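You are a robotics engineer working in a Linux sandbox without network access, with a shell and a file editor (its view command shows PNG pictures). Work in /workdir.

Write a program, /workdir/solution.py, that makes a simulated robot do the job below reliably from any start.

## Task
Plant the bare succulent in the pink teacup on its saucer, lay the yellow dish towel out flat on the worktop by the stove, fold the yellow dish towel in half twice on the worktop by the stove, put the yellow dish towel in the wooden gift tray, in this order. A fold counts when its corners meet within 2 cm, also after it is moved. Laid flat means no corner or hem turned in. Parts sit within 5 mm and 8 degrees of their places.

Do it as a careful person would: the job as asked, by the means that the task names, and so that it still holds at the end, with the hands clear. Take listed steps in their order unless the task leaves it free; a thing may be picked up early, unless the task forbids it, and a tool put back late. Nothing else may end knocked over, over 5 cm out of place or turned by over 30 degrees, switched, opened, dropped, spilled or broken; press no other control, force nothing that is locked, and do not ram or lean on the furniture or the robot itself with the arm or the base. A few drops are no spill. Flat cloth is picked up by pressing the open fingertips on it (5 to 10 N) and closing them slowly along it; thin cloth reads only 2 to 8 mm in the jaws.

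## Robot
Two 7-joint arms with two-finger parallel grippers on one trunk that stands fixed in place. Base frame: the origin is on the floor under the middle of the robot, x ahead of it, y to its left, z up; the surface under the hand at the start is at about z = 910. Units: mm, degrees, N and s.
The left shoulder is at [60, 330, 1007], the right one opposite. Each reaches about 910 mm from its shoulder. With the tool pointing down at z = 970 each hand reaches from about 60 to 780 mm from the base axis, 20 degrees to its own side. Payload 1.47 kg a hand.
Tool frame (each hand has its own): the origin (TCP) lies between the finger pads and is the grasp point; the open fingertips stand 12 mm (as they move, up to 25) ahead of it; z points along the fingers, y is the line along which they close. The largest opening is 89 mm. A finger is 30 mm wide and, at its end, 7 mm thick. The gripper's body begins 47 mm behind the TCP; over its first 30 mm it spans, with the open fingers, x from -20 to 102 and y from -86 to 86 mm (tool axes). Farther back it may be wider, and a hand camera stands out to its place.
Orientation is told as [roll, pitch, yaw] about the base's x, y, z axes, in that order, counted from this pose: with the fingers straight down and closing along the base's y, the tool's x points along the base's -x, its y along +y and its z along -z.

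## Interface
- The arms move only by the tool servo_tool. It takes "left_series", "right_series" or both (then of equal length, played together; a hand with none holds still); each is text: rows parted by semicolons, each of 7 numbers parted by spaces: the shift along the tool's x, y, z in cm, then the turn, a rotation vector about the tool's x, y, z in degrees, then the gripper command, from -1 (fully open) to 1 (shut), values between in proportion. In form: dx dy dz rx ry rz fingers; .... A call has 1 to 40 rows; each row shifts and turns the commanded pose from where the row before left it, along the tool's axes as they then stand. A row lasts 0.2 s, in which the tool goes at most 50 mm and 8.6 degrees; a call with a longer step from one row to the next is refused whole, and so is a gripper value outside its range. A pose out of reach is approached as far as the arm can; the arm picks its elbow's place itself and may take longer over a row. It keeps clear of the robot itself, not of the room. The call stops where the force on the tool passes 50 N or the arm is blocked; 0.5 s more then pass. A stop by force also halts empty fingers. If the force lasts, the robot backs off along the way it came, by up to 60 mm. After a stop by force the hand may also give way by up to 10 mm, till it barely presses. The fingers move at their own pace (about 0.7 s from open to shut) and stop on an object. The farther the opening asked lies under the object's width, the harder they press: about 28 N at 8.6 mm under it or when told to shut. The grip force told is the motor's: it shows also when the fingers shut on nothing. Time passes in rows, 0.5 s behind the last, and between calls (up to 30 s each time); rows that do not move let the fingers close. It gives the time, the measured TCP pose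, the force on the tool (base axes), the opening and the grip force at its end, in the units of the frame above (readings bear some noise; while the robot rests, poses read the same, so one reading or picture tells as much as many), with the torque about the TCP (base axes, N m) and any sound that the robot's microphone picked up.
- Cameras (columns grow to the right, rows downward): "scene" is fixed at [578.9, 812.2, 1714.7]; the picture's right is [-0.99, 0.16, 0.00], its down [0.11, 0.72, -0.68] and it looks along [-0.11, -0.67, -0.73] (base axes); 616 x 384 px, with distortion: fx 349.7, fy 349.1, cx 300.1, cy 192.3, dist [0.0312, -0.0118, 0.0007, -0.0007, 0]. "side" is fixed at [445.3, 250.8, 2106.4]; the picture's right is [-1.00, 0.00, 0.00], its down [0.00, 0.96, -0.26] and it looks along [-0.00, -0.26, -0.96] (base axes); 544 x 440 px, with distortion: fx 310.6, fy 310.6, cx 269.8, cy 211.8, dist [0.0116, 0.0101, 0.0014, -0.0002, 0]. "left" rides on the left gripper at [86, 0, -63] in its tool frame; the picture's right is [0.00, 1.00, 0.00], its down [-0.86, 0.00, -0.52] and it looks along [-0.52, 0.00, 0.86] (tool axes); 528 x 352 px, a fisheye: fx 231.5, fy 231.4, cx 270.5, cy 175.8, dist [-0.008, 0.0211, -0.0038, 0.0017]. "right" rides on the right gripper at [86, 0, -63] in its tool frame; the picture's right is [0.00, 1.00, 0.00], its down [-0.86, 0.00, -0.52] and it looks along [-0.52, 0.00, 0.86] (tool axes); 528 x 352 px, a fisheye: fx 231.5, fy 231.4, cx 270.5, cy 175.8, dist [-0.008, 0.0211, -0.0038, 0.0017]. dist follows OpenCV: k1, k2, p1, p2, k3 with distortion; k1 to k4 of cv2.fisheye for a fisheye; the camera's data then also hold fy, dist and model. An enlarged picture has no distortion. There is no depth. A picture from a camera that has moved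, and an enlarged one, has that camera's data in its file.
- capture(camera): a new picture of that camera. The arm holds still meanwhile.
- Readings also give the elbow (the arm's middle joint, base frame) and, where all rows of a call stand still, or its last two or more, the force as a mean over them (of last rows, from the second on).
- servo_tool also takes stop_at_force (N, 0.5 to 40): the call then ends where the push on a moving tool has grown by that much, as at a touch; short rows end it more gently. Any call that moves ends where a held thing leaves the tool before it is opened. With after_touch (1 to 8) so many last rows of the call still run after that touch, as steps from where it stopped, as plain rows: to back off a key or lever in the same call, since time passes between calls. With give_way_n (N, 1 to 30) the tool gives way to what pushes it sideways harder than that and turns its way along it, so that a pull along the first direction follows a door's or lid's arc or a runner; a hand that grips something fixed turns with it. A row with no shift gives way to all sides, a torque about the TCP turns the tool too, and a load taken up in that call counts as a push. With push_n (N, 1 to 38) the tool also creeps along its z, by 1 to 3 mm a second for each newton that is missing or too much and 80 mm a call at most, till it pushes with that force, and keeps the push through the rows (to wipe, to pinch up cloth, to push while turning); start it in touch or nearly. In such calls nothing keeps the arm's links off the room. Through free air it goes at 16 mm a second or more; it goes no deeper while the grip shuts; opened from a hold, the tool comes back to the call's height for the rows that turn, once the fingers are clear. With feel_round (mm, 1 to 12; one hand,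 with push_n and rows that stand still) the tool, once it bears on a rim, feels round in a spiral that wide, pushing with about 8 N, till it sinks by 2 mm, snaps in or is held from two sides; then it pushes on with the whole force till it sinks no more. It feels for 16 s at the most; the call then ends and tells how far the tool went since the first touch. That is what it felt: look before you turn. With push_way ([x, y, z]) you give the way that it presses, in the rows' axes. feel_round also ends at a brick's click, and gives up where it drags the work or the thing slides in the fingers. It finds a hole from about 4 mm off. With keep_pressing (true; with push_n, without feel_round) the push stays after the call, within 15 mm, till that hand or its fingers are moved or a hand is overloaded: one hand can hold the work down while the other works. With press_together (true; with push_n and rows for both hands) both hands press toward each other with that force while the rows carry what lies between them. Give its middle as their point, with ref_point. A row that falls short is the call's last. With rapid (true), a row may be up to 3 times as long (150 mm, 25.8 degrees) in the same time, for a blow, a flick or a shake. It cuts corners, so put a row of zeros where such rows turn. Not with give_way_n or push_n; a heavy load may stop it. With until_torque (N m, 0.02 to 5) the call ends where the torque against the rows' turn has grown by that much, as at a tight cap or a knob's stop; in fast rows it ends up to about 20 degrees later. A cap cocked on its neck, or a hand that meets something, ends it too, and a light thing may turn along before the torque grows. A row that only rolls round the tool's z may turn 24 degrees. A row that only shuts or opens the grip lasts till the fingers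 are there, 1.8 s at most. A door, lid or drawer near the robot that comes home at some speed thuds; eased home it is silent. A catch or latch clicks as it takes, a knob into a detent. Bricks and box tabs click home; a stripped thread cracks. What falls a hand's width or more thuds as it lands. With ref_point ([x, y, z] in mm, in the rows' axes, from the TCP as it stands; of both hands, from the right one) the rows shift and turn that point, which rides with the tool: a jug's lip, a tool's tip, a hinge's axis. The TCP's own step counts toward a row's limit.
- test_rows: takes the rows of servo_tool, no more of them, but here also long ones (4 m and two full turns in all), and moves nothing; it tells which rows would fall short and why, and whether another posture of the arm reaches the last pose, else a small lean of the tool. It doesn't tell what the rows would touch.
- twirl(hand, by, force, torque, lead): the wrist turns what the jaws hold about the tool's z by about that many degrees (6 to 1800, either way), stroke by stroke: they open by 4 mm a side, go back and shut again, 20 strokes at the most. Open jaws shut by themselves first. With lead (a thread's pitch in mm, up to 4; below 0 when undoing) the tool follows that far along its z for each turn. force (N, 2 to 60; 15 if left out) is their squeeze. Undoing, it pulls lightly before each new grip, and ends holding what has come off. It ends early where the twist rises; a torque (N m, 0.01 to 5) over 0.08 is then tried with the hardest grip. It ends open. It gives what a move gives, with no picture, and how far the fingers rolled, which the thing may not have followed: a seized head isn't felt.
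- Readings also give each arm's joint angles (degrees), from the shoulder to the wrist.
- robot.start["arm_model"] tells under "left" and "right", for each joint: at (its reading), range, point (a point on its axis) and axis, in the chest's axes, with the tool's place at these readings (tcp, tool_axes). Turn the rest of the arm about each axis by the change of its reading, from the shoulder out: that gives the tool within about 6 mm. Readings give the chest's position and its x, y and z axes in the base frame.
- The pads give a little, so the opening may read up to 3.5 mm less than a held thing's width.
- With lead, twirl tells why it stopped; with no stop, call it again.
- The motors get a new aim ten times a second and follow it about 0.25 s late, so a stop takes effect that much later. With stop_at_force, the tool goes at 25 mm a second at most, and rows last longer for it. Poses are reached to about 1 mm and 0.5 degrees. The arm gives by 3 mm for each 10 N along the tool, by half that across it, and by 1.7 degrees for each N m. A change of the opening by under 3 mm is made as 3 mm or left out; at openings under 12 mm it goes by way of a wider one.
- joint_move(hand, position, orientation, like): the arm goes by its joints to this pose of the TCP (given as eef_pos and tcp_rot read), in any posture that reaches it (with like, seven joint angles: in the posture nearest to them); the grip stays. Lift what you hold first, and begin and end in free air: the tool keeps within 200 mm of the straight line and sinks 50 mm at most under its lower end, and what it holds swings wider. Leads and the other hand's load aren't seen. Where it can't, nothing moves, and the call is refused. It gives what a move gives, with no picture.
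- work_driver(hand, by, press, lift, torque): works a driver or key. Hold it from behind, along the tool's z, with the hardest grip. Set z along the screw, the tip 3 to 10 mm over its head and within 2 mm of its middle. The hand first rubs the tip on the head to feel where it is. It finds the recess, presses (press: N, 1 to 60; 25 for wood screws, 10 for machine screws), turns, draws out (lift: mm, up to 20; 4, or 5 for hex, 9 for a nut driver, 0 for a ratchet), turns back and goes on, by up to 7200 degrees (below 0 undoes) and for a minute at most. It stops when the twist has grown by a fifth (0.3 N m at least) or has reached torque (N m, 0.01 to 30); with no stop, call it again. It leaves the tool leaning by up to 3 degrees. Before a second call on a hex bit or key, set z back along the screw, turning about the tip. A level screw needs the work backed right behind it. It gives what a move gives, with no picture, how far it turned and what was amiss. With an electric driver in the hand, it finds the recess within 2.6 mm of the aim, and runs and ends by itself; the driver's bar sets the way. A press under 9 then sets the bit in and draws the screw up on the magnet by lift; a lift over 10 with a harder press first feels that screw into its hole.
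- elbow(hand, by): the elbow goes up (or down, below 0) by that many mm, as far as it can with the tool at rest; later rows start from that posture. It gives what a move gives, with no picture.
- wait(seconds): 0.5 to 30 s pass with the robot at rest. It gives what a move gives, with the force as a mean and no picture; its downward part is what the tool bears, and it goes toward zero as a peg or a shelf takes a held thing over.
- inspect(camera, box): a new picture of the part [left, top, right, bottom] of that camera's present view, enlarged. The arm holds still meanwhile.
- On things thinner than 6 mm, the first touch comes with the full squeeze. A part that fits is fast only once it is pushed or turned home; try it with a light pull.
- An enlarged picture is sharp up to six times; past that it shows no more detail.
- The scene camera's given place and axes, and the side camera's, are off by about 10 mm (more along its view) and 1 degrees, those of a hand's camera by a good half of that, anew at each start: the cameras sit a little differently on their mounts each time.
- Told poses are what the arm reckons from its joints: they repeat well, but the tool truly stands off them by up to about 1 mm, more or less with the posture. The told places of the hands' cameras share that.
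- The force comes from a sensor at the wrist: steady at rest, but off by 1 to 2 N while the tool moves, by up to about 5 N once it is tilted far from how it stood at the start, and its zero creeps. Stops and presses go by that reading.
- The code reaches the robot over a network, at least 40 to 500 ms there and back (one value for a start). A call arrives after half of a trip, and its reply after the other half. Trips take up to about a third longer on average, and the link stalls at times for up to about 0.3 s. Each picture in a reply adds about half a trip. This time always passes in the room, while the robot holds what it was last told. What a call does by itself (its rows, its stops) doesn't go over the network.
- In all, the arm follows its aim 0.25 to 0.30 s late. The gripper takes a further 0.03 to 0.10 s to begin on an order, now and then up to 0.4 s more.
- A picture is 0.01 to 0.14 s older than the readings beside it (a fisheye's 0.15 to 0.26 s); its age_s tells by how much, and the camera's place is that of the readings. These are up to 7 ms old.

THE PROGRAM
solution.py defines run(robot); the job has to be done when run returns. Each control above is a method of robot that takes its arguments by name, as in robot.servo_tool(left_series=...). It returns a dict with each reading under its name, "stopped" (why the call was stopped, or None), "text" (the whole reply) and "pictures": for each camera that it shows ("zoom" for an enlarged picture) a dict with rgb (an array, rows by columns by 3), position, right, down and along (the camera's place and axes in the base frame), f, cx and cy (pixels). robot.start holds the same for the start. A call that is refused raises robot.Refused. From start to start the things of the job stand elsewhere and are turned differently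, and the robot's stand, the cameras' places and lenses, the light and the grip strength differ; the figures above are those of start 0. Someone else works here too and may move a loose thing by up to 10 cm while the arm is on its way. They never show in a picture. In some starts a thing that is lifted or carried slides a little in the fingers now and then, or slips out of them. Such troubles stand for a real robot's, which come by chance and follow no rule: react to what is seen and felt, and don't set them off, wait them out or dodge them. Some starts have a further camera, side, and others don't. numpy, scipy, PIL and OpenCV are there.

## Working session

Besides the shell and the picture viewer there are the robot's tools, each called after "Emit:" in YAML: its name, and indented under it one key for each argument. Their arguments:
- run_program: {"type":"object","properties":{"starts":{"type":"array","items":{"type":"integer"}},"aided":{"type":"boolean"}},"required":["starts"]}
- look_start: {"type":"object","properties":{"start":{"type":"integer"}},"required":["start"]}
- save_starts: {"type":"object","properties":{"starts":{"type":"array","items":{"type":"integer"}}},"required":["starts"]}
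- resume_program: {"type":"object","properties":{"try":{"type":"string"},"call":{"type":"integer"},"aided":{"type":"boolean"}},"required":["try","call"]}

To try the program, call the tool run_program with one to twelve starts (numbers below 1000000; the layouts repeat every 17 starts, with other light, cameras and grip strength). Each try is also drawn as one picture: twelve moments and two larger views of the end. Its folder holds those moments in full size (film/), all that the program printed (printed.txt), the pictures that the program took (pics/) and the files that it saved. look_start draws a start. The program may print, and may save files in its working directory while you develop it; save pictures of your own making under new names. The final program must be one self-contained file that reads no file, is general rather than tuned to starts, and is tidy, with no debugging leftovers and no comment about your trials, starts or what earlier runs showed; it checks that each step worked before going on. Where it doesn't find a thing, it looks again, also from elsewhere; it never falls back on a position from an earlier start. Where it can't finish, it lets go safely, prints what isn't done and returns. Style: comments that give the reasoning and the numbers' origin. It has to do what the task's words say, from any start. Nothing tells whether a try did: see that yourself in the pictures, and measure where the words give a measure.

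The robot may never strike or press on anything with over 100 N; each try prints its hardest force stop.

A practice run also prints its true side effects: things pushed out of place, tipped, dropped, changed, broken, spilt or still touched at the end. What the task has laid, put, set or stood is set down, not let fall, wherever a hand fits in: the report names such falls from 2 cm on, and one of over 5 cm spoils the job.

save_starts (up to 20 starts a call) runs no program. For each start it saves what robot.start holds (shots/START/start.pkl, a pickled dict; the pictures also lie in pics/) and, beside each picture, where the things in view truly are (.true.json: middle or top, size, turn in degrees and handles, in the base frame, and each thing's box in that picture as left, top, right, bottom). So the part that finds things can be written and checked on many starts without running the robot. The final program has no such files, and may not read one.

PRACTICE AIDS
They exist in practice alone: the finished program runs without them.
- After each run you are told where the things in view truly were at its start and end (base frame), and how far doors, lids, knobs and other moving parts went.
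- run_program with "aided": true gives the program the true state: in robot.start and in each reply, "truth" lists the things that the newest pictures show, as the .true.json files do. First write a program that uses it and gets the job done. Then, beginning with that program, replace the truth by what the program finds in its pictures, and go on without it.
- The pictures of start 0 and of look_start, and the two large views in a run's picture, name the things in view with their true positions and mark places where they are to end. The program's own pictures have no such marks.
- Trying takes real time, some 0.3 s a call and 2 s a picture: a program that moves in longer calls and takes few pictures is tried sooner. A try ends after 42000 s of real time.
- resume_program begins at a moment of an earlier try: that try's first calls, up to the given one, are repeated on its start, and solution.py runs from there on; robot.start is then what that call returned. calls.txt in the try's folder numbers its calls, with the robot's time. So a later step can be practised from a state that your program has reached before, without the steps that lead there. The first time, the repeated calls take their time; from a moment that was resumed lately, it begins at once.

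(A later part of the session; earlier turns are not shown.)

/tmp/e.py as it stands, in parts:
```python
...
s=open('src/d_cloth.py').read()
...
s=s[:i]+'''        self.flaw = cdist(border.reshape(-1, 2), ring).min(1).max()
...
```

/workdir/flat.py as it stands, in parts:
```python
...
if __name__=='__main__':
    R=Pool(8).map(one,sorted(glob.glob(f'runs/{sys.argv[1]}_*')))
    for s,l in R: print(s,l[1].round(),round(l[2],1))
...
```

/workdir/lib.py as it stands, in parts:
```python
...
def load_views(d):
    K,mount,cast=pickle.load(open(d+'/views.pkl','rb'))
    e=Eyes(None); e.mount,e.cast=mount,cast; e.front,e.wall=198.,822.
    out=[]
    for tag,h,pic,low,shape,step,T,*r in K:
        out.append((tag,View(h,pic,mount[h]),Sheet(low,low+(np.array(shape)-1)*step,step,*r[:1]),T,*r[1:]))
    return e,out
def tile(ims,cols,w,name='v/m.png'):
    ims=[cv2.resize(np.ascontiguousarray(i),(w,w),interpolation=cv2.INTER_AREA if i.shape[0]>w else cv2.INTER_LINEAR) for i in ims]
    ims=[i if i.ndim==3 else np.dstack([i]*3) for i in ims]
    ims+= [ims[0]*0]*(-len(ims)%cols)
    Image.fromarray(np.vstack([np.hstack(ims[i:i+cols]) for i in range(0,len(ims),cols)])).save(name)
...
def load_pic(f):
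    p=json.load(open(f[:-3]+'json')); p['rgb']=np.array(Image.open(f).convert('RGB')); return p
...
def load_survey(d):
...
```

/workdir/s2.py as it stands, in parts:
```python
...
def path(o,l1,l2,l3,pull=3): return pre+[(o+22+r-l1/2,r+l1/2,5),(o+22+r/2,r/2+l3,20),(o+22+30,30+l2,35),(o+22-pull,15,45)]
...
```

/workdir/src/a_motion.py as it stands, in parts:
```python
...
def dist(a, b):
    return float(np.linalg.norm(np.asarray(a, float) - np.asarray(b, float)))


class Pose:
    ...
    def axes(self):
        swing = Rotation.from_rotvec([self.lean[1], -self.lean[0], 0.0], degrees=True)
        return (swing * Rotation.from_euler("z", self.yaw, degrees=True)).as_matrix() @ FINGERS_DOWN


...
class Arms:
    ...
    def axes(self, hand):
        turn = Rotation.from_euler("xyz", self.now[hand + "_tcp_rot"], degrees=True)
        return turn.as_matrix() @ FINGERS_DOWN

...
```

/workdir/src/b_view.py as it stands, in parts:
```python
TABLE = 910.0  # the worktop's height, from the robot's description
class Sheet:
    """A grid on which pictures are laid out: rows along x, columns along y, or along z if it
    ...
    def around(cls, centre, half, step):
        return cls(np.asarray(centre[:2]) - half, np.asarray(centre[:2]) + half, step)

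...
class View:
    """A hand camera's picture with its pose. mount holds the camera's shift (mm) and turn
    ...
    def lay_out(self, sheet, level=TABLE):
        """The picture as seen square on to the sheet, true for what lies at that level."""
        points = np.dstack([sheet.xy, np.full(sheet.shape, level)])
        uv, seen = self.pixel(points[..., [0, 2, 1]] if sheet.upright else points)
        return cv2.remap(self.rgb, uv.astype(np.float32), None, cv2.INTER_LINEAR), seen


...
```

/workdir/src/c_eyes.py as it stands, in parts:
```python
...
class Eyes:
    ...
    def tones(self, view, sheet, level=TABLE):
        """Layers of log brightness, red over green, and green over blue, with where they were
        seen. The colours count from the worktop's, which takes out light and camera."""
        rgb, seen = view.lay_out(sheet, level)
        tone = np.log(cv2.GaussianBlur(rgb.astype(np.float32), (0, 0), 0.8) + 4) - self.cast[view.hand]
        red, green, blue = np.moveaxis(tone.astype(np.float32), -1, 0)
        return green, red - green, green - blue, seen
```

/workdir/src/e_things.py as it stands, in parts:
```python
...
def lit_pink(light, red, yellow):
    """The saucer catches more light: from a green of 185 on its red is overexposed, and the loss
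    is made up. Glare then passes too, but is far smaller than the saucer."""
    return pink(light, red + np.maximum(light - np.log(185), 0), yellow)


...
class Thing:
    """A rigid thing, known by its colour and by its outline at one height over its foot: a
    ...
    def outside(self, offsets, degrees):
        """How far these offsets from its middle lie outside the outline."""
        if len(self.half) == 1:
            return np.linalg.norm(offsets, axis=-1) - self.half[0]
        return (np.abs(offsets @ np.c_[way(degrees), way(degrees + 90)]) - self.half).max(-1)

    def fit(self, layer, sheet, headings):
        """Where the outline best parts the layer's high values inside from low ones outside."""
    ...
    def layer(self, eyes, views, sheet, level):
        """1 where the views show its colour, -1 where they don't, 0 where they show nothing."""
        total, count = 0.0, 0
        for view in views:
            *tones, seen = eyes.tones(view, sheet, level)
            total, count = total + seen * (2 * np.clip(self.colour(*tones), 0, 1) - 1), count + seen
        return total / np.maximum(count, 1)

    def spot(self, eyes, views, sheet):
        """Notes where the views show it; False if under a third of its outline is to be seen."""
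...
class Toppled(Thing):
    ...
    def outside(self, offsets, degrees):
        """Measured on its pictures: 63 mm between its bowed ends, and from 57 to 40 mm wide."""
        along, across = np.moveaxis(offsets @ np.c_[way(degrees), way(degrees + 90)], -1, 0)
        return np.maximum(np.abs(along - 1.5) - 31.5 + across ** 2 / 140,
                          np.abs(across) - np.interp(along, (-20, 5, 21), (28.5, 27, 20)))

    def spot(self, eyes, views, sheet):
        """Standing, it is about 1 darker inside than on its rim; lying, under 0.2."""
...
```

Emit:
run_program:
  starts: [0,1,2,3,4,5,6,7]
  aided: true

```text
start 0: the program ran to its end; ended at 311 s after 183 calls; force stops 0; side effects: none; picture: runs/067_start0/film.png
truly, at the start (base frame, mm): small pink saucer middle [423.0, -155.0, 919.0], turned -49.0 degrees; pink teacup middle [636.0, -259.0, 936.0], turned -49.0 degrees; bare succulent middle [704.0, -349.0, 945.0], turned -71.0 degrees; yellow dish towel middle [620.0, 68.0, 939.0], its own corners [[582.0, 206.0, 922.0], [647.0, 153.0, 911.0], [676.0, -35.0, 911.0], [571.0, 126.0, 948.0]], 17% lying open; worktop by the stove top [510.0, 0.0, 910.0], turned -90.0 degrees; tray top [572.0, 393.0, 917.0], turned -112.0 degrees; green trellis dome middle [308.0, -550.0, 948.0], turned -90.0 degrees; sweet pea seedling middle [257.0, -670.0, 951.0], turned -90.0 degrees; old red saucepan middle [402.0, -675.0, 962.0], turned -90.0 degrees; sweet pea seedling middle [257.0, -742.0, 951.0], turned -90.0 degrees; beaded cane middle [462.0, -895.0, 1060.0], turned -90.0 degrees; sweet pea seedling middle [257.0, -814.0, 951.0], turned -90.0 degrees; blue trellis hoop middle [526.0, -550.0, 918.0], turned -90.0 degrees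; beaded cane middle [462.0, -945.0, 1060.0], turned -90.0 degrees; yellow ball finial middle [252.0, -882.0, 929.0], turned -90.0 degrees; beaded cane middle [462.0, -995.0, 1060.0], turned -90.0 degrees
truly, at the end (base frame, mm): small pink saucer middle [560.0, -389.0, 919.0], turned -83.0 degrees; pink teacup middle [554.0, -396.0, 941.0], turned -137.0 degrees; bare succulent middle [704.0, -349.0, 945.0], turned -71.0 degrees; yellow dish towel middle [620.0, 68.0, 939.0], its own corners [[582.0, 206.0, 922.0], [647.0, 153.0, 911.0], [676.0, -35.0, 911.0], [571.0, 126.0, 948.0]], 17% lying open; worktop by the stove top [510.0, 0.0, 910.0], turned -90.0 degrees; tray top [572.0, 393.0, 917.0], turned -112.0 degrees; blue trellis hoop middle [526.0, -550.0, 918.0], turned -90.0 degrees; green trellis dome middle [308.0, -550.0, 948.0], turned -90.0 degrees; old red saucepan middle [402.0, -675.0, 962.0], turned -90.0 degrees; trellis leaflet middle [716.0, -710.0, 1043.0], turned -90.0 degrees; sweet pea seedling middle [257.0, -670.0, 951.0], turned -90.0 degrees; wooden gift tray middle [572.0, 393.0, 930.0], turned -112.0 degrees
Trying again: the open jaws did not get down round the teacup
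Trying again: what the hand carried slipped out
slide AGAIN(put_cup:the open jaws did not get down round the teac) |DROP r125->82 tilt60 z23 slide standup standup seated2.0/0 AGAIN(drop:what the hand carried slipped out) |DROP r85->147 tilt75 z20 standup standup seated1.7/0 |DROP r0->9 tilt0 z31 seated1.0/0 end[84/84/88] t311 rt297

start 1: the program ran to its end; ended at 349 s after 299 calls; force stops 0; side effects: none; picture: runs/067_start1/film.png
truly, at the start (base frame, mm): small pink saucer middle [522.0, -450.0, 919.0], turned 119.0 degrees; pink teacup middle [690.0, -453.0, 936.0], turned -128.0 degrees; bare succulent middle [730.0, -616.0, 945.0], turned 131.0 degrees; yellow dish towel middle [606.0, -141.0, 936.0], its own corners [[568.0, 1.0, 926.0], [646.0, -67.0, 914.0], [600.0, -250.0, 912.0], [579.0, -76.0, 953.0]], 19% lying open; worktop by the stove top [510.0, -200.0, 910.0], turned -90.0 degrees; tray top [636.0, 195.0, 917.0], turned -94.0 degrees; green trellis dome middle [308.0, -750.0, 948.0], turned -90.0 degrees; sweet pea seedling middle [257.0, -870.0, 951.0], turned -90.0 degrees; sweet pea seedling middle [257.0, -942.0, 951.0], turned -90.0 degrees; old red saucepan middle [402.0, -875.0, 962.0], turned -90.0 degrees; sweet pea seedling middle [257.0, -1014.0, 951.0], turned -90.0 degrees; blue trellis hoop middle [526.0, -750.0, 918.0], turned -90.0 degrees
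truly, at the end (base frame, mm): small pink saucer middle [523.0, -453.0, 919.0], turned 119.0 degrees; pink teacup middle [511.0, -469.0, 950.0], turned -50.0 degrees; bare succulent middle [730.0, -616.0, 945.0], turned 131.0 degrees; yellow dish towel middle [606.0, -141.0, 936.0], its own corners [[568.0, 1.0, 926.0], [646.0, -67.0, 914.0], [600.0, -250.0, 912.0], [579.0, -76.0, 953.0]], 19% lying open; worktop by the stove top [510.0, -200.0, 910.0], turned -90.0 degrees; tray top [636.0, 195.0, 917.0], turned -94.0 degrees; blue trellis hoop middle [526.0, -750.0, 918.0], turned -90.0 degrees; green trellis dome middle [308.0, -750.0, 948.0], turned -90.0 degrees; cooker oven dial middle [180.0, 547.0, 833.0], turned to 0.0 degrees (shut 0.0, open 260.0)
truly, parts that move: cooker oven dial turns from 0 (shut) to 260 (open) degrees: 0 at the start, 0 to 0 on the way, 0 at the end
Trying again: the teacup could not be seen clearly
Trying again: the teacup could not be seen clearly
Trying again: the teacup could not be seen clearly
Trying again: the teacup could not be seen clearly
Trying again: the teacup could not be seen clearly
Trying again: the teacup could not be seen clearly
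Trying again: the teacup could not be seen clearly
Trying again: the teacup could not be seen clearly
Trying again: the teacup could not be seen clearly
Trying again: the teacup could not be seen clearly
Trying again: the teacup could not be seen clearly
|DROP r125->144 tilt0 z26 seated1.1/0 |DROP r55->113 tilt75 z34 standup standup seated1.7/0 |DROP r0->20 tilt67 z40 AGAIN(cup_stands:the teacup could not be seen clearly) AGAIN(cup_stands:the teacup could not be seen clearly) AGAIN(cup_stands:the teacup could not be seen clearly) AGAIN(cup_stands:the teacup could not be seen clearly) AGAIN(cup_stands:the teacup could not be seen clearly) AGAIN(cup_stands:the teacup could not be seen clearly) AGAIN(cup_stands:the teacup could not be seen clearly) AGAIN(cup_stands:the teacup could not be seen clearly) AGAIN(cup_stands:the teacup could not be seen clearly) AGAIN(cup_stands:the teacup could not be seen clearly) AGAIN(cup_stands:the teacup could not be seen clearly) FAILED the teacup could not be seen clearly end[82/104/78] t348 rt359

start 2: the program ran to its end; ended at 646 s after 374 calls; force stops 0; side effects: none; picture: runs/067_start2/film.png
truly, at the start (base frame, mm): small pink saucer middle [418.0, -210.0, 919.0], turned -13.0 degrees; pink teacup middle [634.0, -30.0, 936.0], turned 103.0 degrees; bare succulent middle [731.0, -265.0, 945.0], turned 56.0 degrees; yellow dish towel middle [704.0, 117.0, 937.0], its own corners [[592.0, 218.0, 916.0], [687.0, 194.0, 911.0], [765.0, 19.0, 911.0], [649.0, 173.0, 952.0]], 19% lying open; worktop by the stove top [510.0, 100.0, 910.0], turned -90.0 degrees; tray top [492.0, 491.0, 917.0], turned -96.0 degrees; green trellis dome middle [308.0, -450.0, 948.0], turned -90.0 degrees; sweet pea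 seedling middle [257.0, -570.0, 951.0], turned -90.0 degrees; sweet pea seedling middle [257.0, -642.0, 951.0], turned -90.0 degrees; old red saucepan middle [402.0, -575.0, 962.0], turned -90.0 degrees; sweet pea seedling middle [257.0, -714.0, 951.0], turned -90.0 degrees; beaded cane middle [462.0, -795.0, 1060.0], turned -90.0 degrees; blue trellis hoop middle [526.0, -450.0, 918.0], turned -90.0 degrees; yellow ball finial middle [252.0, -782.0, 929.0], turned -90.0 degrees; beaded cane middle [462.0, -845.0, 1060.0], turned -90.0 degrees
truly, at the end (base frame, mm): small pink saucer middle [535.0, -289.0, 919.0], turned -21.0 degrees; pink teacup middle [534.0, -300.0, 939.0], turned -71.0 degrees; bare succulent middle [731.0, -265.0, 945.0], turned 56.0 degrees; yellow dish towel middle [704.0, 117.0, 937.0], its own corners [[592.0, 218.0, 916.0], [687.0, 194.0, 911.0], [765.0, 19.0, 911.0], [649.0, 173.0, 952.0]], 19% lying open; worktop by the stove top [510.0, 100.0, 910.0], turned -90.0 degrees; tray top [492.0, 491.0, 917.0], turned -96.0 degrees; blue trellis hoop middle [526.0, -450.0, 918.0], turned -90.0 degrees; green trellis dome middle [308.0, -450.0, 948.0], turned -90.0 degrees; old red saucepan middle [402.0, -575.0, 962.0], turned -90.0 degrees; sweet pea seedling middle [257.0, -570.0, 951.0], turned -90.0 degrees; wooden gift tray middle [492.0, 491.0, 930.0], turned -96.0 degrees; trellis leaflet middle [716.0, -610.0, 1043.0], turned -90.0 degrees; sweet pea seedling middle [257.0, -642.0, 951.0], turned -90.0 degrees
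Trying again: the teacup could not be seen clearly
Trying again: the teacup could not be seen clearly
Trying again: the teacup could not be seen clearly
Trying again: the teacup could not be seen clearly
Trying again: the teacup could not be seen clearly
Trying again: the teacup could not be seen clearly
Trying again: the teacup could not be seen clearly
Trying again: the teacup could not be seen clearly
Trying again: the teacup could not be seen clearly
Trying again: the teacup could not be seen clearly
Trying again: the teacup could not be seen clearly
slide |DROP r125->106 tilt0 z26 seated1.7/0 |DROP r55->98 tilt75 z20 slide standup standup seated1.3/0 |DROP r30->11 tilt75 z29 AGAIN(cup_stands:the teacup could not be seen clearly) AGAIN(cup_stands:the teacup could not be seen clearly) short! short! short! short! short! short! AGAIN(cup_stands:the teacup could not be seen clearly) short! short! short! short! short! short! AGAIN(cup_stands:the teacup could not be seen clearly) AGAIN(cup_stands:the teacup could not be seen clearly) AGAIN(cup_stands:the teacup could not be seen clearly) short! short! short! short! short! short! short! short! short! short! AGAIN(cup_stands:the teacup could not be seen clearly) AGAIN(cup_stands:the teacup could not be seen clearly) short! short! short! AGAIN(cup_stands:the teacup could not be seen clearly) short! short! short! AGAIN(cup_stands:the teacup could not be seen clearly) AGAIN(cup_stands:the teacup could not be seen clearly) FAILED the teacup could not be seen clearly end[81/98/59] t646 rt568

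start 3: the program ran to its end; ended at 325 s after 302 calls; force stops 0; side effects: none; picture: runs/067_start3/film.png
truly, at the start (base frame, mm): small pink saucer middle [609.0, -307.0, 919.0], turned -119.0 degrees; pink teacup middle [682.0, -174.0, 936.0], turned 177.0 degrees; bare succulent middle [657.0, -434.0, 945.0], turned 106.0 degrees; yellow dish towel middle [588.0, -21.0, 935.0], its own corners [[465.0, 30.0, 925.0], [568.0, 74.0, 912.0], [693.0, -127.0, 911.0], [529.0, 4.0, 932.0]], 20% lying open; worktop by the stove top [510.0, 0.0, 910.0], turned -90.0 degrees; tray top [496.0, 391.0, 917.0], turned -96.0 degrees; green trellis dome middle [308.0, -550.0, 948.0], turned -90.0 degrees; blue trellis hoop middle [526.0, -550.0, 918.0], turned -90.0 degrees; wooden gift tray middle [496.0, 391.0, 930.0], turned -96.0 degrees
truly, at the end (base frame, mm): small pink saucer middle [610.0, -312.0, 919.0], turned -118.0 degrees; pink teacup middle [617.0, -324.0, 937.0], turned 117.0 degrees; bare succulent middle [657.0, -434.0, 945.0], turned 106.0 degrees; yellow dish towel middle [588.0, -21.0, 935.0], its own corners [[465.0, 30.0, 925.0], [568.0, 74.0, 912.0], [693.0, -127.0, 911.0], [529.0, 4.0, 932.0]], 20% lying open; worktop by the stove top [510.0, 0.0, 910.0], turned -90.0 degrees; tray top [496.0, 391.0, 917.0], turned -96.0 degrees; blue trellis hoop middle [526.0, -550.0, 918.0], turned -90.0 degrees; green trellis dome middle [308.0, -550.0, 948.0], turned -90.0 degrees; wooden gift tray middle [496.0, 391.0, 930.0], turned -96.0 degrees; trellis leaflet middle [716.0, -710.0, 1043.0], turned -90.0 degrees; old red saucepan middle [402.0, -675.0, 962.0], turned -90.0 degrees
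Trying again: the teacup could not be seen clearly
Trying again: the teacup could not be seen clearly
Trying again: the teacup could not be seen clearly
Trying again: the teacup could not be seen clearly
Trying again: the teacup could not be seen clearly
Trying again: the teacup could not be seen clearly
Trying again: the teacup could not be seen clearly
Trying again: the teacup could not be seen clearly
Trying again: the teacup could not be seen clearly
Trying again: the teacup could not be seen clearly
Trying again: the teacup could not be seen clearly
|DROP r125->130 tilt0 z26 seated1.9/0 |DROP r85->121 tilt0 z26 seated1.5/0 |DROP r15->4 tilt47 z30 AGAIN(cup_stands:the teacup could not be seen clearly) AGAIN(cup_stands:the teacup could not be seen clearly) AGAIN(cup_stands:the teacup could not be seen clearly) AGAIN(cup_stands:the teacup could not be seen clearly) AGAIN(cup_stands:the teacup could not be seen clearly) AGAIN(cup_stands:the teacup could not be seen clearly) AGAIN(cup_stands:the teacup could not be seen clearly) AGAIN(cup_stands:the teacup could not be seen clearly) AGAIN(cup_stands:the teacup could not be seen clearly) AGAIN(cup_stands:the teacup could not be seen clearly) AGAIN(cup_stands:the teacup could not be seen clearly) FAILED the teacup could not be seen clearly end[69/112/82] t325 rt349

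start 4: the program ran to its end; ended at 247 s after 150 calls; force stops 0; side effects: none; picture: runs/067_start4/film.png
truly, at the start (base frame, mm): small pink saucer middle [536.0, -353.0, 919.0], turned -81.0 degrees; pink teacup middle [663.0, -267.0, 936.0], turned -63.0 degrees; bare succulent middle [684.0, -448.0, 945.0], turned -152.0 degrees; yellow dish towel middle [559.0, -6.0, 933.0], its own corners [[477.0, 102.0, 922.0], [572.0, 69.0, 923.0], [613.0, -117.0, 911.0], [497.0, 37.0, 946.0]], 19% lying open; worktop by the stove top [510.0, 0.0, 910.0], turned -90.0 degrees; tray top [535.0, 471.0, 917.0], turned -83.0 degrees
truly, at the end (base frame, mm): small pink saucer middle [527.0, -361.0, 919.0], turned -84.0 degrees; pink teacup middle [522.0, -365.0, 942.0], turned -145.0 degrees; bare succulent middle [684.0, -448.0, 945.0], turned -152.0 degrees; yellow dish towel middle [559.0, -6.0, 933.0], its own corners [[477.0, 102.0, 922.0], [572.0, 69.0, 923.0], [613.0, -117.0, 911.0], [497.0, 37.0, 946.0]], 19% lying open; worktop by the stove top [510.0, 0.0, 910.0], turned -90.0 degrees; tray top [535.0, 471.0, 917.0], turned -83.0 degrees; blue trellis hoop middle [526.0, -550.0, 918.0], turned -90.0 degrees; green trellis dome middle [308.0, -550.0, 948.0], turned -90.0 degrees; wooden gift tray middle [535.0, 471.0, 930.0], turned -83.0 degrees; sweet pea seedling middle [257.0, -670.0, 951.0], turned -90.0 degrees; old red saucepan middle [402.0, -675.0, 962.0], turned -90.0 degrees; trellis leaflet middle [716.0, -710.0, 1043.0], turned -90.0 degrees
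Trying again: what the hand carried slipped out
Trying again: what the hand carried slipped out
|DROP r125->84 tilt0 z26 seated1.5/0 |DROP r70->168 tilt75 z20 standup AGAIN(stand_up:what the hand carried slipped out) standup standup seated0.9/0 |DROP r15->9 tilt6 z34 AGAIN(bring:what the hand carried slipped out) seated2.6/7 end[72/100/84] t246 rt238

start 5: the program ran to its end; ended at 279 s after 170 calls; force stops 0; side effects: none; picture: runs/067_start5/film.png
truly, at the start (base frame, mm): small pink saucer middle [478.0, -195.0, 919.0], turned -143.0 degrees; pink teacup middle [673.0, -338.0, 936.0], turned -73.0 degrees; bare succulent middle [443.0, -350.0, 945.0], turned 54.0 degrees; yellow dish towel middle [697.0, 7.0, 936.0], its own corners [[591.0, 99.0, 918.0], [681.0, 80.0, 913.0], [789.0, -67.0, 911.0], [615.0, 38.0, 945.0]], 17% lying open; worktop by the stove top [510.0, 0.0, 910.0], turned -90.0 degrees; tray top [524.0, 473.0, 917.0], turned -102.0 degrees
truly, at the end (base frame, mm): small pink saucer middle [618.0, -279.0, 919.0], turned -156.0 degrees; pink teacup middle [617.0, -283.0, 942.0], turned -125.0 degrees; bare succulent middle [443.0, -350.0, 945.0], turned 54.0 degrees; yellow dish towel middle [697.0, 7.0, 936.0], its own corners [[591.0, 99.0, 918.0], [681.0, 80.0, 913.0], [789.0, -67.0, 911.0], [615.0, 38.0, 945.0]], 17% lying open; worktop by the stove top [510.0, 0.0, 910.0], turned -90.0 degrees; tray top [524.0, 473.0, 917.0], turned -102.0 degrees; blue trellis hoop middle [526.0, -550.0, 918.0], turned -90.0 degrees; wooden gift tray middle [524.0, 473.0, 930.0], turned -102.0 degrees; green trellis dome middle [308.0, -550.0, 948.0], turned -90.0 degrees
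Trying again: the teacup has been moved
slide |DROP r125->149 tilt0 z26 seated2.3/0 |DROP r70->103 tilt75 z20 slide standup standup AGAIN(put_cup:the teacup has been moved) seated0.1/0 |DROP r0->6 tilt13 z33 seated5.4/8 end[70/92/84] t278 rt271

start 6: the program ran to its end; ended at 215 s after 129 calls; force stops 0; side effects: none; picture: runs/067_start6/film.png
truly, at the start (base frame, mm): small pink saucer middle [573.0, -280.0, 919.0], turned -95.0 degrees; pink teacup middle [706.0, -235.0, 936.0], turned 177.0 degrees; bare succulent middle [765.0, -419.0, 945.0], turned -141.0 degrees; yellow dish towel middle [598.0, -93.0, 933.0], its own corners [[492.0, 3.0, 922.0], [610.0, -12.0, 911.0], [667.0, -211.0, 911.0], [542.0, -77.0, 965.0]], 23% lying open; worktop by the stove top [510.0, -100.0, 910.0], turned -90.0 degrees; tray top [552.0, 305.0, 917.0], turned -117.0 degrees; green trellis dome middle [308.0, -650.0, 948.0], turned -90.0 degrees; sweet pea seedling middle [257.0, -770.0, 951.0], turned -90.0 degrees; sweet pea seedling middle [257.0, -842.0, 951.0], turned -90.0 degrees; wooden gift tray middle [552.0, 305.0, 930.0], turned -117.0 degrees; old red saucepan middle [402.0, -775.0, 962.0], turned -90.0 degrees; blue trellis hoop middle [526.0, -650.0, 918.0], turned -90.0 degrees
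truly, at the end (base frame, mm): small pink saucer middle [598.0, -288.0, 919.0], turned -97.0 degrees; pink teacup middle [593.0, -294.0, 941.0], turned -126.0 degrees; bare succulent middle [765.0, -419.0, 945.0], turned -141.0 degrees; yellow dish towel middle [598.0, -93.0, 933.0], its own corners [[492.0, 3.0, 922.0], [610.0, -12.0, 911.0], [667.0, -211.0, 911.0], [542.0, -77.0, 965.0]], 23% lying open; worktop by the stove top [510.0, -100.0, 910.0], turned -90.0 degrees; tray top [552.0, 305.0, 917.0], turned -117.0 degrees; blue trellis hoop middle [526.0, -650.0, 918.0], turned -90.0 degrees; wooden gift tray middle [552.0, 305.0, 930.0], turned -117.0 degrees
|DROP r125->129 tilt0 z26 seated1.8/0 |DROP r85->103 tilt75 z20 slide standup standup seated1.0/0 |DROP r15->8 tilt0 z31 seated1.3/0 end[103/119/108] t214 rt209

start 7: the program ran to its end; ended at 219 s after 135 calls; force stops 0; side effects: none; picture: runs/067_start7/film.png
truly, at the start (base frame, mm): small pink saucer middle [514.0, -314.0, 919.0], turned -150.0 degrees; pink teacup middle [670.0, -246.0, 936.0], turned 99.0 degrees; bare succulent middle [644.0, -418.0, 945.0], turned 96.0 degrees; yellow dish towel middle [607.0, -28.0, 936.0], its own corners [[554.0, 73.0, 924.0], [644.0, 48.0, 928.0], [630.0, -159.0, 911.0], [563.0, 46.0, 941.0]], 18% lying open; worktop by the stove top [510.0, 0.0, 910.0], turned -90.0 degrees; tray top [516.0, 366.0, 917.0], turned -96.0 degrees; green trellis dome middle [308.0, -550.0, 948.0], turned -90.0 degrees; sweet pea seedling middle [257.0, -670.0, 951.0], turned -90.0 degrees; sweet pea seedling middle [257.0, -742.0, 951.0], turned -90.0 degrees; old red saucepan middle [402.0, -675.0, 962.0], turned -90.0 degrees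; sweet pea seedling middle [257.0, -814.0, 951.0], turned -90.0 degrees
truly, at the end (base frame, mm): small pink saucer middle [557.0, -365.0, 919.0], turned -155.0 degrees; pink teacup middle [557.0, -380.0, 945.0], turned -89.0 degrees; bare succulent middle [644.0, -418.0, 945.0], turned 96.0 degrees; yellow dish towel middle [607.0, -28.0, 936.0], its own corners [[554.0, 73.0, 924.0], [644.0, 48.0, 928.0], [630.0, -159.0, 911.0], [563.0, 46.0, 941.0]], 18% lying open; worktop by the stove top [510.0, 0.0, 910.0], turned -90.0 degrees; tray top [516.0, 366.0, 917.0], turned -96.0 degrees; blue trellis hoop middle [526.0, -550.0, 918.0], turned -90.0 degrees; green trellis dome middle [308.0, -550.0, 948.0], turned -90.0 degrees; wooden gift tray middle [516.0, 366.0, 930.0], turned -96.0 degrees; old red saucepan middle [402.0, -675.0, 962.0], turned -90.0 degrees; sweet pea seedling middle [257.0, -670.0, 951.0], turned -90.0 degrees; trellis leaflet middle [716.0, -710.0, 1043.0], turned -90.0 degrees
|DROP r125->123 tilt0 z26 seated1.4/0 |DROP r55->103 tilt75 z20 slide standup standup seated0.5/0 |DROP r30->15 tilt8 z35 seated6.0/8 end[33/93/82] t218 rt214
```

```bash
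cd /workdir && cp bak/solution066.py solution.py && for s in 4 5 7 0 6; do echo == $s; awk '/DROP/{n++} n>=3' runs/067_start$s/log.txt | cut -c1-200 | head -30; done
```

```text
== 4
#138 t233 >> |DROP r15->9 tilt6 z34
#141 t234 spot saucer 0.85 [ 524.5 -359. ] err [-2.5  2. ]
#141 t234 cup_seated False [15.   6.5] 915.0
#145 t242 grip 52.0 26.9 45.0
#146 t243 STOP _dmove stopped in row 3 (right hand): the held thing left the tool; the commanded pose is now the measured one
#146 t243 >> AGAIN(bring:what the hand carried slipped out)
#150 t246 spot saucer 0.87 [ 523.5 -359. ] err [-3.5  2. ]
#150 t246 cup_seated True [1.  0.5] 915.0
#150 t246 >> seated2.6/7
== 5
#155 t258 >> |DROP r0->6 tilt13 z33
#158 t259 spot saucer 0.90 [ 615. -279.] err [-2.  0.]
#158 t259 cup_seated False [5. 4.] 915.0
#162 t268 grip 53.1 27.2 45.0
#164 t270 spot saucer 0.60 [ 617. -278.] err [0. 1.]
#166 t274 touch [ 615.5 -279.1  950.9] True [-0.7 -1.2  0.6]
#170 t278 spot saucer 0.89 [ 616. -279.] err [-2.  0.]
#170 t278 cup_seated True [1. 2.] 915.0
#170 t278 >> seated5.4/8
== 7
#132 t217 >> |DROP r30->15 tilt8 z35
#135 t218 spot saucer 0.83 [ 556. -366.] err [-1. -1.]
#135 t218 cup_seated True [ 0.  -1.5] 915.0
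#135 t218 >> seated6.0/8
== 0
#180 t309 >> |DROP r0->9 tilt0 z31
#183 t311 spot saucer 0.84 [ 558. -389.] err [-2.  0.]
#183 t311 cup_seated True [ 0.  -0.5] 915.0
#183 t311 >> seated1.0/0
== 6
#126 t213 >> |DROP r15->8 tilt0 z31
#129 t214 spot saucer 0.79 [ 598. -288.] err [0. 0.]
#129 t214 cup_seated True [-0.5  1.5] 915.0
#129 t214 >> seated1.3/0
```

```bash
cd /workdir && cat lib.py | head -60; cat t40.py
```

```text
import glob,pickle,time
import numpy as np
from PIL import Image
DEBUG=True
for _f in sorted(glob.glob('/workdir/src/[a-j]_*.py')): exec(compile(open(_f).read(),_f,'exec'))
np.set_printoptions(precision=2, suppress=True, linewidth=200)
def load_views(d):
    K,mount,cast=pickle.load(open(d+'/views.pkl','rb'))
    e=Eyes(None); e.mount,e.cast=mount,cast; e.front,e.wall=198.,822.
    out=[]
    for tag,h,pic,low,shape,step,T,*r in K:
        out.append((tag,View(h,pic,mount[h]),Sheet(low,low+(np.array(shape)-1)*step,step,*r[:1]),T,*r[1:]))
    return e,out
def tile(ims,cols,w,name='v/m.png'):
    ims=[cv2.resize(np.ascontiguousarray(i),(w,w),interpolation=cv2.INTER_AREA if i.shape[0]>w else cv2.INTER_LINEAR) for i in ims]
    ims=[i if i.ndim==3 else np.dstack([i]*3) for i in ims]
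    ims+= [ims[0]*0]*(-len(ims)%cols)
    Image.fromarray(np.vstack([np.hstack(ims[i:i+cols]) for i in range(0,len(ims),cols)])).save(name)
def draw(c,view,tag='',T=None,marks=()):
    rgb,_=view.lay_out(c.sheet, c.level); im=np.ascontiguousarray(rgb.copy()); im[~c.seen]//=3
    f=lambda p: tuple(int(round(v)) for v in ((np.array(p[:2])-c.sheet.low)/c.sheet.step)[::-1])
    k=max(1,im.shape[0]//300)
    if len(c.ring): cv2.polylines(im,[np.array([f(p) for p in c.ring])],True,(255,0,0),k)
    for t in c.tips():
        for h in t.hems: cv2.line(im,f(t.xy),f(t.xy+25*way(h)),(0,0,255),k+1)
    if T and 'yellow dish towel' in T:
        for p in T['yellow dish towel']['own_corners']: cv2.circle(im,f(p),3*k,(0,255,255),k)
    for m in marks: cv2.circle(im,f(m),3*k,(255,0,255),-1)
    cv2.putText(im,tag,(3,14*k),0,.45*k,(0,255,0),k)
    return im
import json,os
def load_pic(f):
    p=json.load(open(f[:-3]+'json')); p['rgb']=np.array(Image.open(f).convert('RGB')); return p
class FakeArms:
    def __init__(s,pics): s.pics=pics
    def move(s,*a,**k): return True
    def call(s,name,**k):
        if name=='capture': return {'pictures':{k['camera']:s.pics[k['camera']].pop(0)}}
def load_survey(d):
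    c=d+'/svy.pkl'
    pics={h:[load_pic(f) for f in sorted(glob.glob(f'{d}/pics/*_{h}.png'))[1:4]] for h in HANDS}
    if os.path.exists(c):
        e=Eyes(None); e.mount,e.cast=pickle.load(open(c,'rb'))
        V=[View(h,pics[h][i],e.mount[h]) for i in range(3) for h in HANDS]; e.find_edges(V)
    else:
        e=Eyes(FakeArms(pics)); V=e.survey(); pickle.dump((e.mount,e.cast),open(c,'wb'))
    n=int(d.split('start')[1])%17
    T={}
    for f in glob.glob(f'shots/{n}/pics/*.true.json')+glob.glob(f'shots/{n}/*.true.json'):
        j=json.load(open(f))
        for t in (j if isinstance(j,list) else j['things']): T[t['name']]=t
    return e,V,T
from lib import *
from multiprocessing import Pool
def one(d):
    e,V,T=load_survey(d); e.cast=pickle.load(open(d+'/svy.pkl','rb'))[1]
    out=[]; cup=Thing("teacup", pink, 52, 27); F=Toppled(cup); S=Thing("saucer", lit_pink, 18, 56.5)
    for f in sorted(glob.glob(d+'/pics/*_zoom.png')):
        n=int(os.path.basename(f)[:3]); p=load_pic(f)
        if not os.path.exists(f'{d}/pics/{n-1:03d}_right.png') or n>165 or abs(p['position'][2]-1190)>5: continue
        v=View('right',p,e.mount['right']); a=v.axes@np.r_[(np.array(v.rgb.shape[1::-1])/2-v.middle)/v.focal,1]; c=v.eye[:2]+a[:2]*(950-v.eye[2])/a[2]
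        sheet=Sheet.around(c,130,1.0)
        if S.spot(e,[v],sheet) and dist(S.xy,c)<35 and S.fit(S.layer(e,[v],sheet,928),sheet,[0])[0]>.6: continue
        if not F.spot(e,[v],sheet) or dist(F.xy,c)>70: continue
        light,o=e.tones(v,sheet,962)[0],cup.outside(sheet.xy-cup.xy,0); hollow=np.percentile(light[o<0],90)-np.median(light[o<-12])
        sc=F.fit(F.layer(e,[v],sheet,936),sheet,[F.heading])[0]
        s2=Sheet.around(F.xy,70,.5); im=np.ascontiguousarray(v.lay_out(s2,962 if F.stands else 936)[0])
        im[np.abs((cup if F.stands else F).outside(s2.xy-F.xy,F.heading))<.3]=(0,255,0)
        cv2.putText(im,f'{d[-2:]}#{n} {hollow:.2f} {sc:.2f}',(3,20),0,.7,(255,255,0),2); out.append((hollow,im))
    return out
if __name__=='__main__':
    R=sum(Pool(8).map(one,sorted(glob.glob('runs/066_*'))),[]); R.sort(key=lambda r:r[0]); print(np.array([r[0] for r in R]))
    tile([r[1] for r in R[:18]],6,260)
```

```bash
cd /workdir && cat > t41.py <<'E'
from lib import *
import sys
ims=[]
for d in sorted(glob.glob(f'runs/{sys.argv[1]}_*')):
    e,V=load_views(d)
    for tag,v,sheet,T,*r in V:
        if not tag.startswith('drop'): continue
        t=T['pink teacup']; s=T['small pink saucer']
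        if dist(t['centre'][:2],s['centre'][:2])>60: continue
        sh=Sheet.around(s['centre'],80,.4); im=np.ascontiguousarray(v.lay_out(sh,TABLE+25)[0])
        cv2.putText(im,f"{d[-2:]} t{t['tilt']} z{t['centre'][2]-910:.0f}",(3,20),0,.7,(255,255,0),2); ims.append(im); print(d,t)
tile(ims,4,380)
E
python3 t41.py 067; head -c 1500 shots/0/pics/000_right.true.json 2>/dev/null
```

```text
runs/067_start0 {'name': 'pink teacup', 'centre': [554.0, -396.0, 941.0], 'size': [72.0, 54.0, 52.0], 'yaw': -137.0, 'tilt': 0, 'foot_top_z': [915.0, 967.0]}
runs/067_start1 {'name': 'pink teacup', 'centre': [511.0, -469.0, 950.0], 'size': [72.0, 54.0, 52.0], 'yaw': -50.0, 'tilt': 67, 'foot_top_z': [898.0, 1001.0]}
runs/067_start2 {'name': 'pink teacup', 'centre': [534.0, -300.0, 939.0], 'size': [72.0, 54.0, 52.0], 'yaw': -71.0, 'tilt': 75, 'foot_top_z': [899.0, 979.0]}
runs/067_start3 {'name': 'pink teacup', 'centre': [606.0, -308.0, 940.0], 'size': [72.0, 54.0, 52.0], 'yaw': 162.0, 'tilt': 47, 'foot_top_z': [893.0, 988.0]}
runs/067_start4 {'name': 'pink teacup', 'centre': [536.0, -359.0, 944.0], 'size': [72.0, 54.0, 52.0], 'yaw': -147.0, 'tilt': 6, 'foot_top_z': [914.0, 975.0]}
runs/067_start5 {'name': 'pink teacup', 'centre': [623.0, -281.0, 943.0], 'size': [72.0, 54.0, 52.0], 'yaw': -118.0, 'tilt': 13, 'foot_top_z': [907.0, 979.0]}
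runs/067_start6 {'name': 'pink teacup', 'centre': [593.0, -294.0, 941.0], 'size': [72.0, 54.0, 52.0], 'yaw': -126.0, 'tilt': 0, 'foot_top_z': [915.0, 967.0]}
runs/067_start7 {'name': 'pink teacup', 'centre': [557.0, -380.0, 945.0], 'size': [72.0, 54.0, 52.0], 'yaw': -89.0, 'tilt': 8, 'foot_top_z': [914.0, 976.0]}
{"time_s": 0.0, "things": [{"name": "small pink saucer", "centre": [423.0, -155.0, 919.0], "size": [113.0, 113.0, 18.0], "yaw": -49.0, "tilt": 0, "foot_top_z": [910.0, 928.0], "box": [451, 128, 487, 175]}, {"name": "pink teacup", "centre": [636.0, -259.0, 936.0], "size": [72.0, 54.0, 52.0], "yaw": -49.0, "tilt": 0, "foot_top_z": [910.0, 962.0], "box": [401, 213, 429, 243]}, {"name": "bare succulent", "centre": [704.0, -349.0, 945.0], "size": [48.0, 48.0, 70.0], "yaw": -71.0, "tilt": 0, "foot_top_z": [910.0, 980.0]}, {"name": "yellow dish towel", "centre": [620.0, 68.0, 939.0], "corners": [[695.0, 86.0, 929.0], [582.0, 206.0, 922.0], [539.0, 27.0, 937.0], [676.0, -35.0, 911.0]], "top_z": 998.0, "own_corners": [[582.0, 206.0, 922.0], [647.0, 153.0, 911.0], [676.0, -35.0, 911.0], [571.0, 126.0, 948.0]], "lies_open": 0.17, "box": [455, 190, 515, 244]}, {"name": "worktop by the stove", "top": [510.0, 0.0, 910.0], "size": [1322.0, 624.0], "yaw": -90.0}, {"name": "tray", "top": [572.0, 393.0, 917.0], "size": [236.0, 306.0], "yaw": -112.0}, {"name": "green trellis dome", "centre": [308.0, -550.0, 948.0], "size": [129.0, 114.0, 76.0], "yaw": -90.0, "tilt": 0, "foot_top_z": [910.0, 986.0], "box": [274, 44, 364, 118]}, {"name": "sweet pea seedling", "centre": [257.0, -670.0, 951.0], "size": [39.0, 39.0, 82.0], "yaw": -90.0, "tilt": 0, "foot_top_z": [910.0, 992.0], "box": [215, 32, 249, 64]}, {"name": "old red saucepan", "centre": [402.0, -675.0, 962.0], "size": [314.0, 183.0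, 105.0], "y
```

View /workdir/v/m.png

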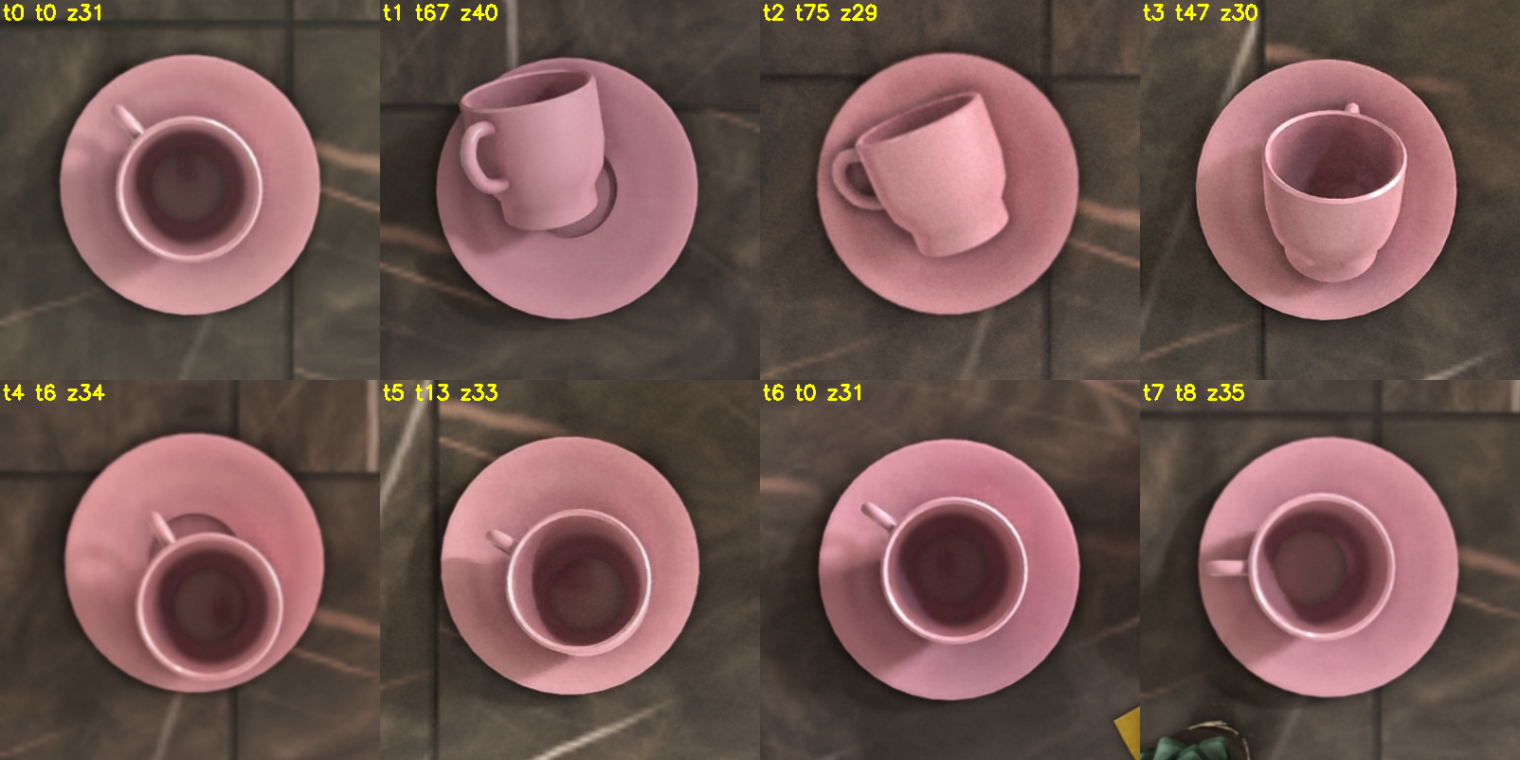

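```bash
cd /workdir && cat > t42.py <<'E'
from lib import *
from multiprocessing import Pool
import sys
def load(e,v,S):
    sheet=Sheet.around(S.xy,95,1.0)
    light,red,yellow,seen=e.tones(v,sheet,TABLE+S.height)
    out=S.outside(sheet.xy-S.xy,0)
    edge=ndimage.gaussian_gradient_magnitude(light,0.7)
    ridge=ndimage.gaussian_laplace(light,1.0)
    return sheet,light,lit_pink(light,red,yellow),out,edge,ridge
def one(d):
    e,V,T=load_survey(d); e.cast=pickle.load(open(d+'/svy.pkl','rb'))[1]
    out=[]; S=Thing("saucer", lit_pink, 18, 56.5)
    for f in sorted(glob.glob(d+'/pics/*_zoom.png')):
        n=int(os.path.basename(f)[:3]); p=load_pic(f)
        if not os.path.exists(f'{d}/pics/{n-1:03d}_right.png') or n>165 or abs(p['position'][2]-1190)>5: continue
        v=View('right',p,e.mount['right']); a=v.axes@np.r_[(np.array(v.rgb.shape[1::-1])/2-v.middle)/v.focal,1]; c=v.eye[:2]+a[:2]*(950-v.eye[2])/a[2]
        sheet=Sheet.around(c,130,1.0)
        if S.spot(e,[v],sheet) and dist(S.xy,c)<25 and S.fit(S.layer(e,[v],sheet,928),sheet,[0])[0]>.6:
            out.append((f'{d[-2:]}#{n}',v.lay_out(Sheet.around(S.xy,95,1.0),928)[0],*load(e,v,S)))
    return out[:1]+out[-3:-1]
def two(d):
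    e,V=load_views(d); out=[]; S=Thing("saucer", lit_pink, 18, 56.5)
    for tag,v,sheet,T,*r in V:
        if not tag.startswith('drop'): continue
        S.spot(e,[v],sheet); t=T['pink teacup']
        out.append((f"{d[-1:]} r{dist(t['centre'][:2],S.xy):.0f} t{t['tilt']}",v.lay_out(Sheet.around(S.xy,95,1.0),928)[0],*load(e,v,S)))
    return out
if __name__=='__main__':
    R=sum(Pool(8).map(one,sorted(glob.glob('runs/066_*'))),[])+sum(Pool(8).map(two,sorted(glob.glob('runs/067_*'))),[])
    pickle.dump([(r[0],r[1],*r[3:]) for r in R],open('/tmp/sau.pkl','wb')); print(len(R))
    ims=[]
    for tag,rgb,sheet,light,pk,out,edge,ridge in R:
        im=rgb.copy(); im[(edge>0.02)&(out<-4)]=(0,255,0); cv2.putText(im,tag,(3,12),0,.4,(255,255,0),1); ims.append(im)
    tile(ims,10,190)
E
python3 t42.py
```

```text
55
```

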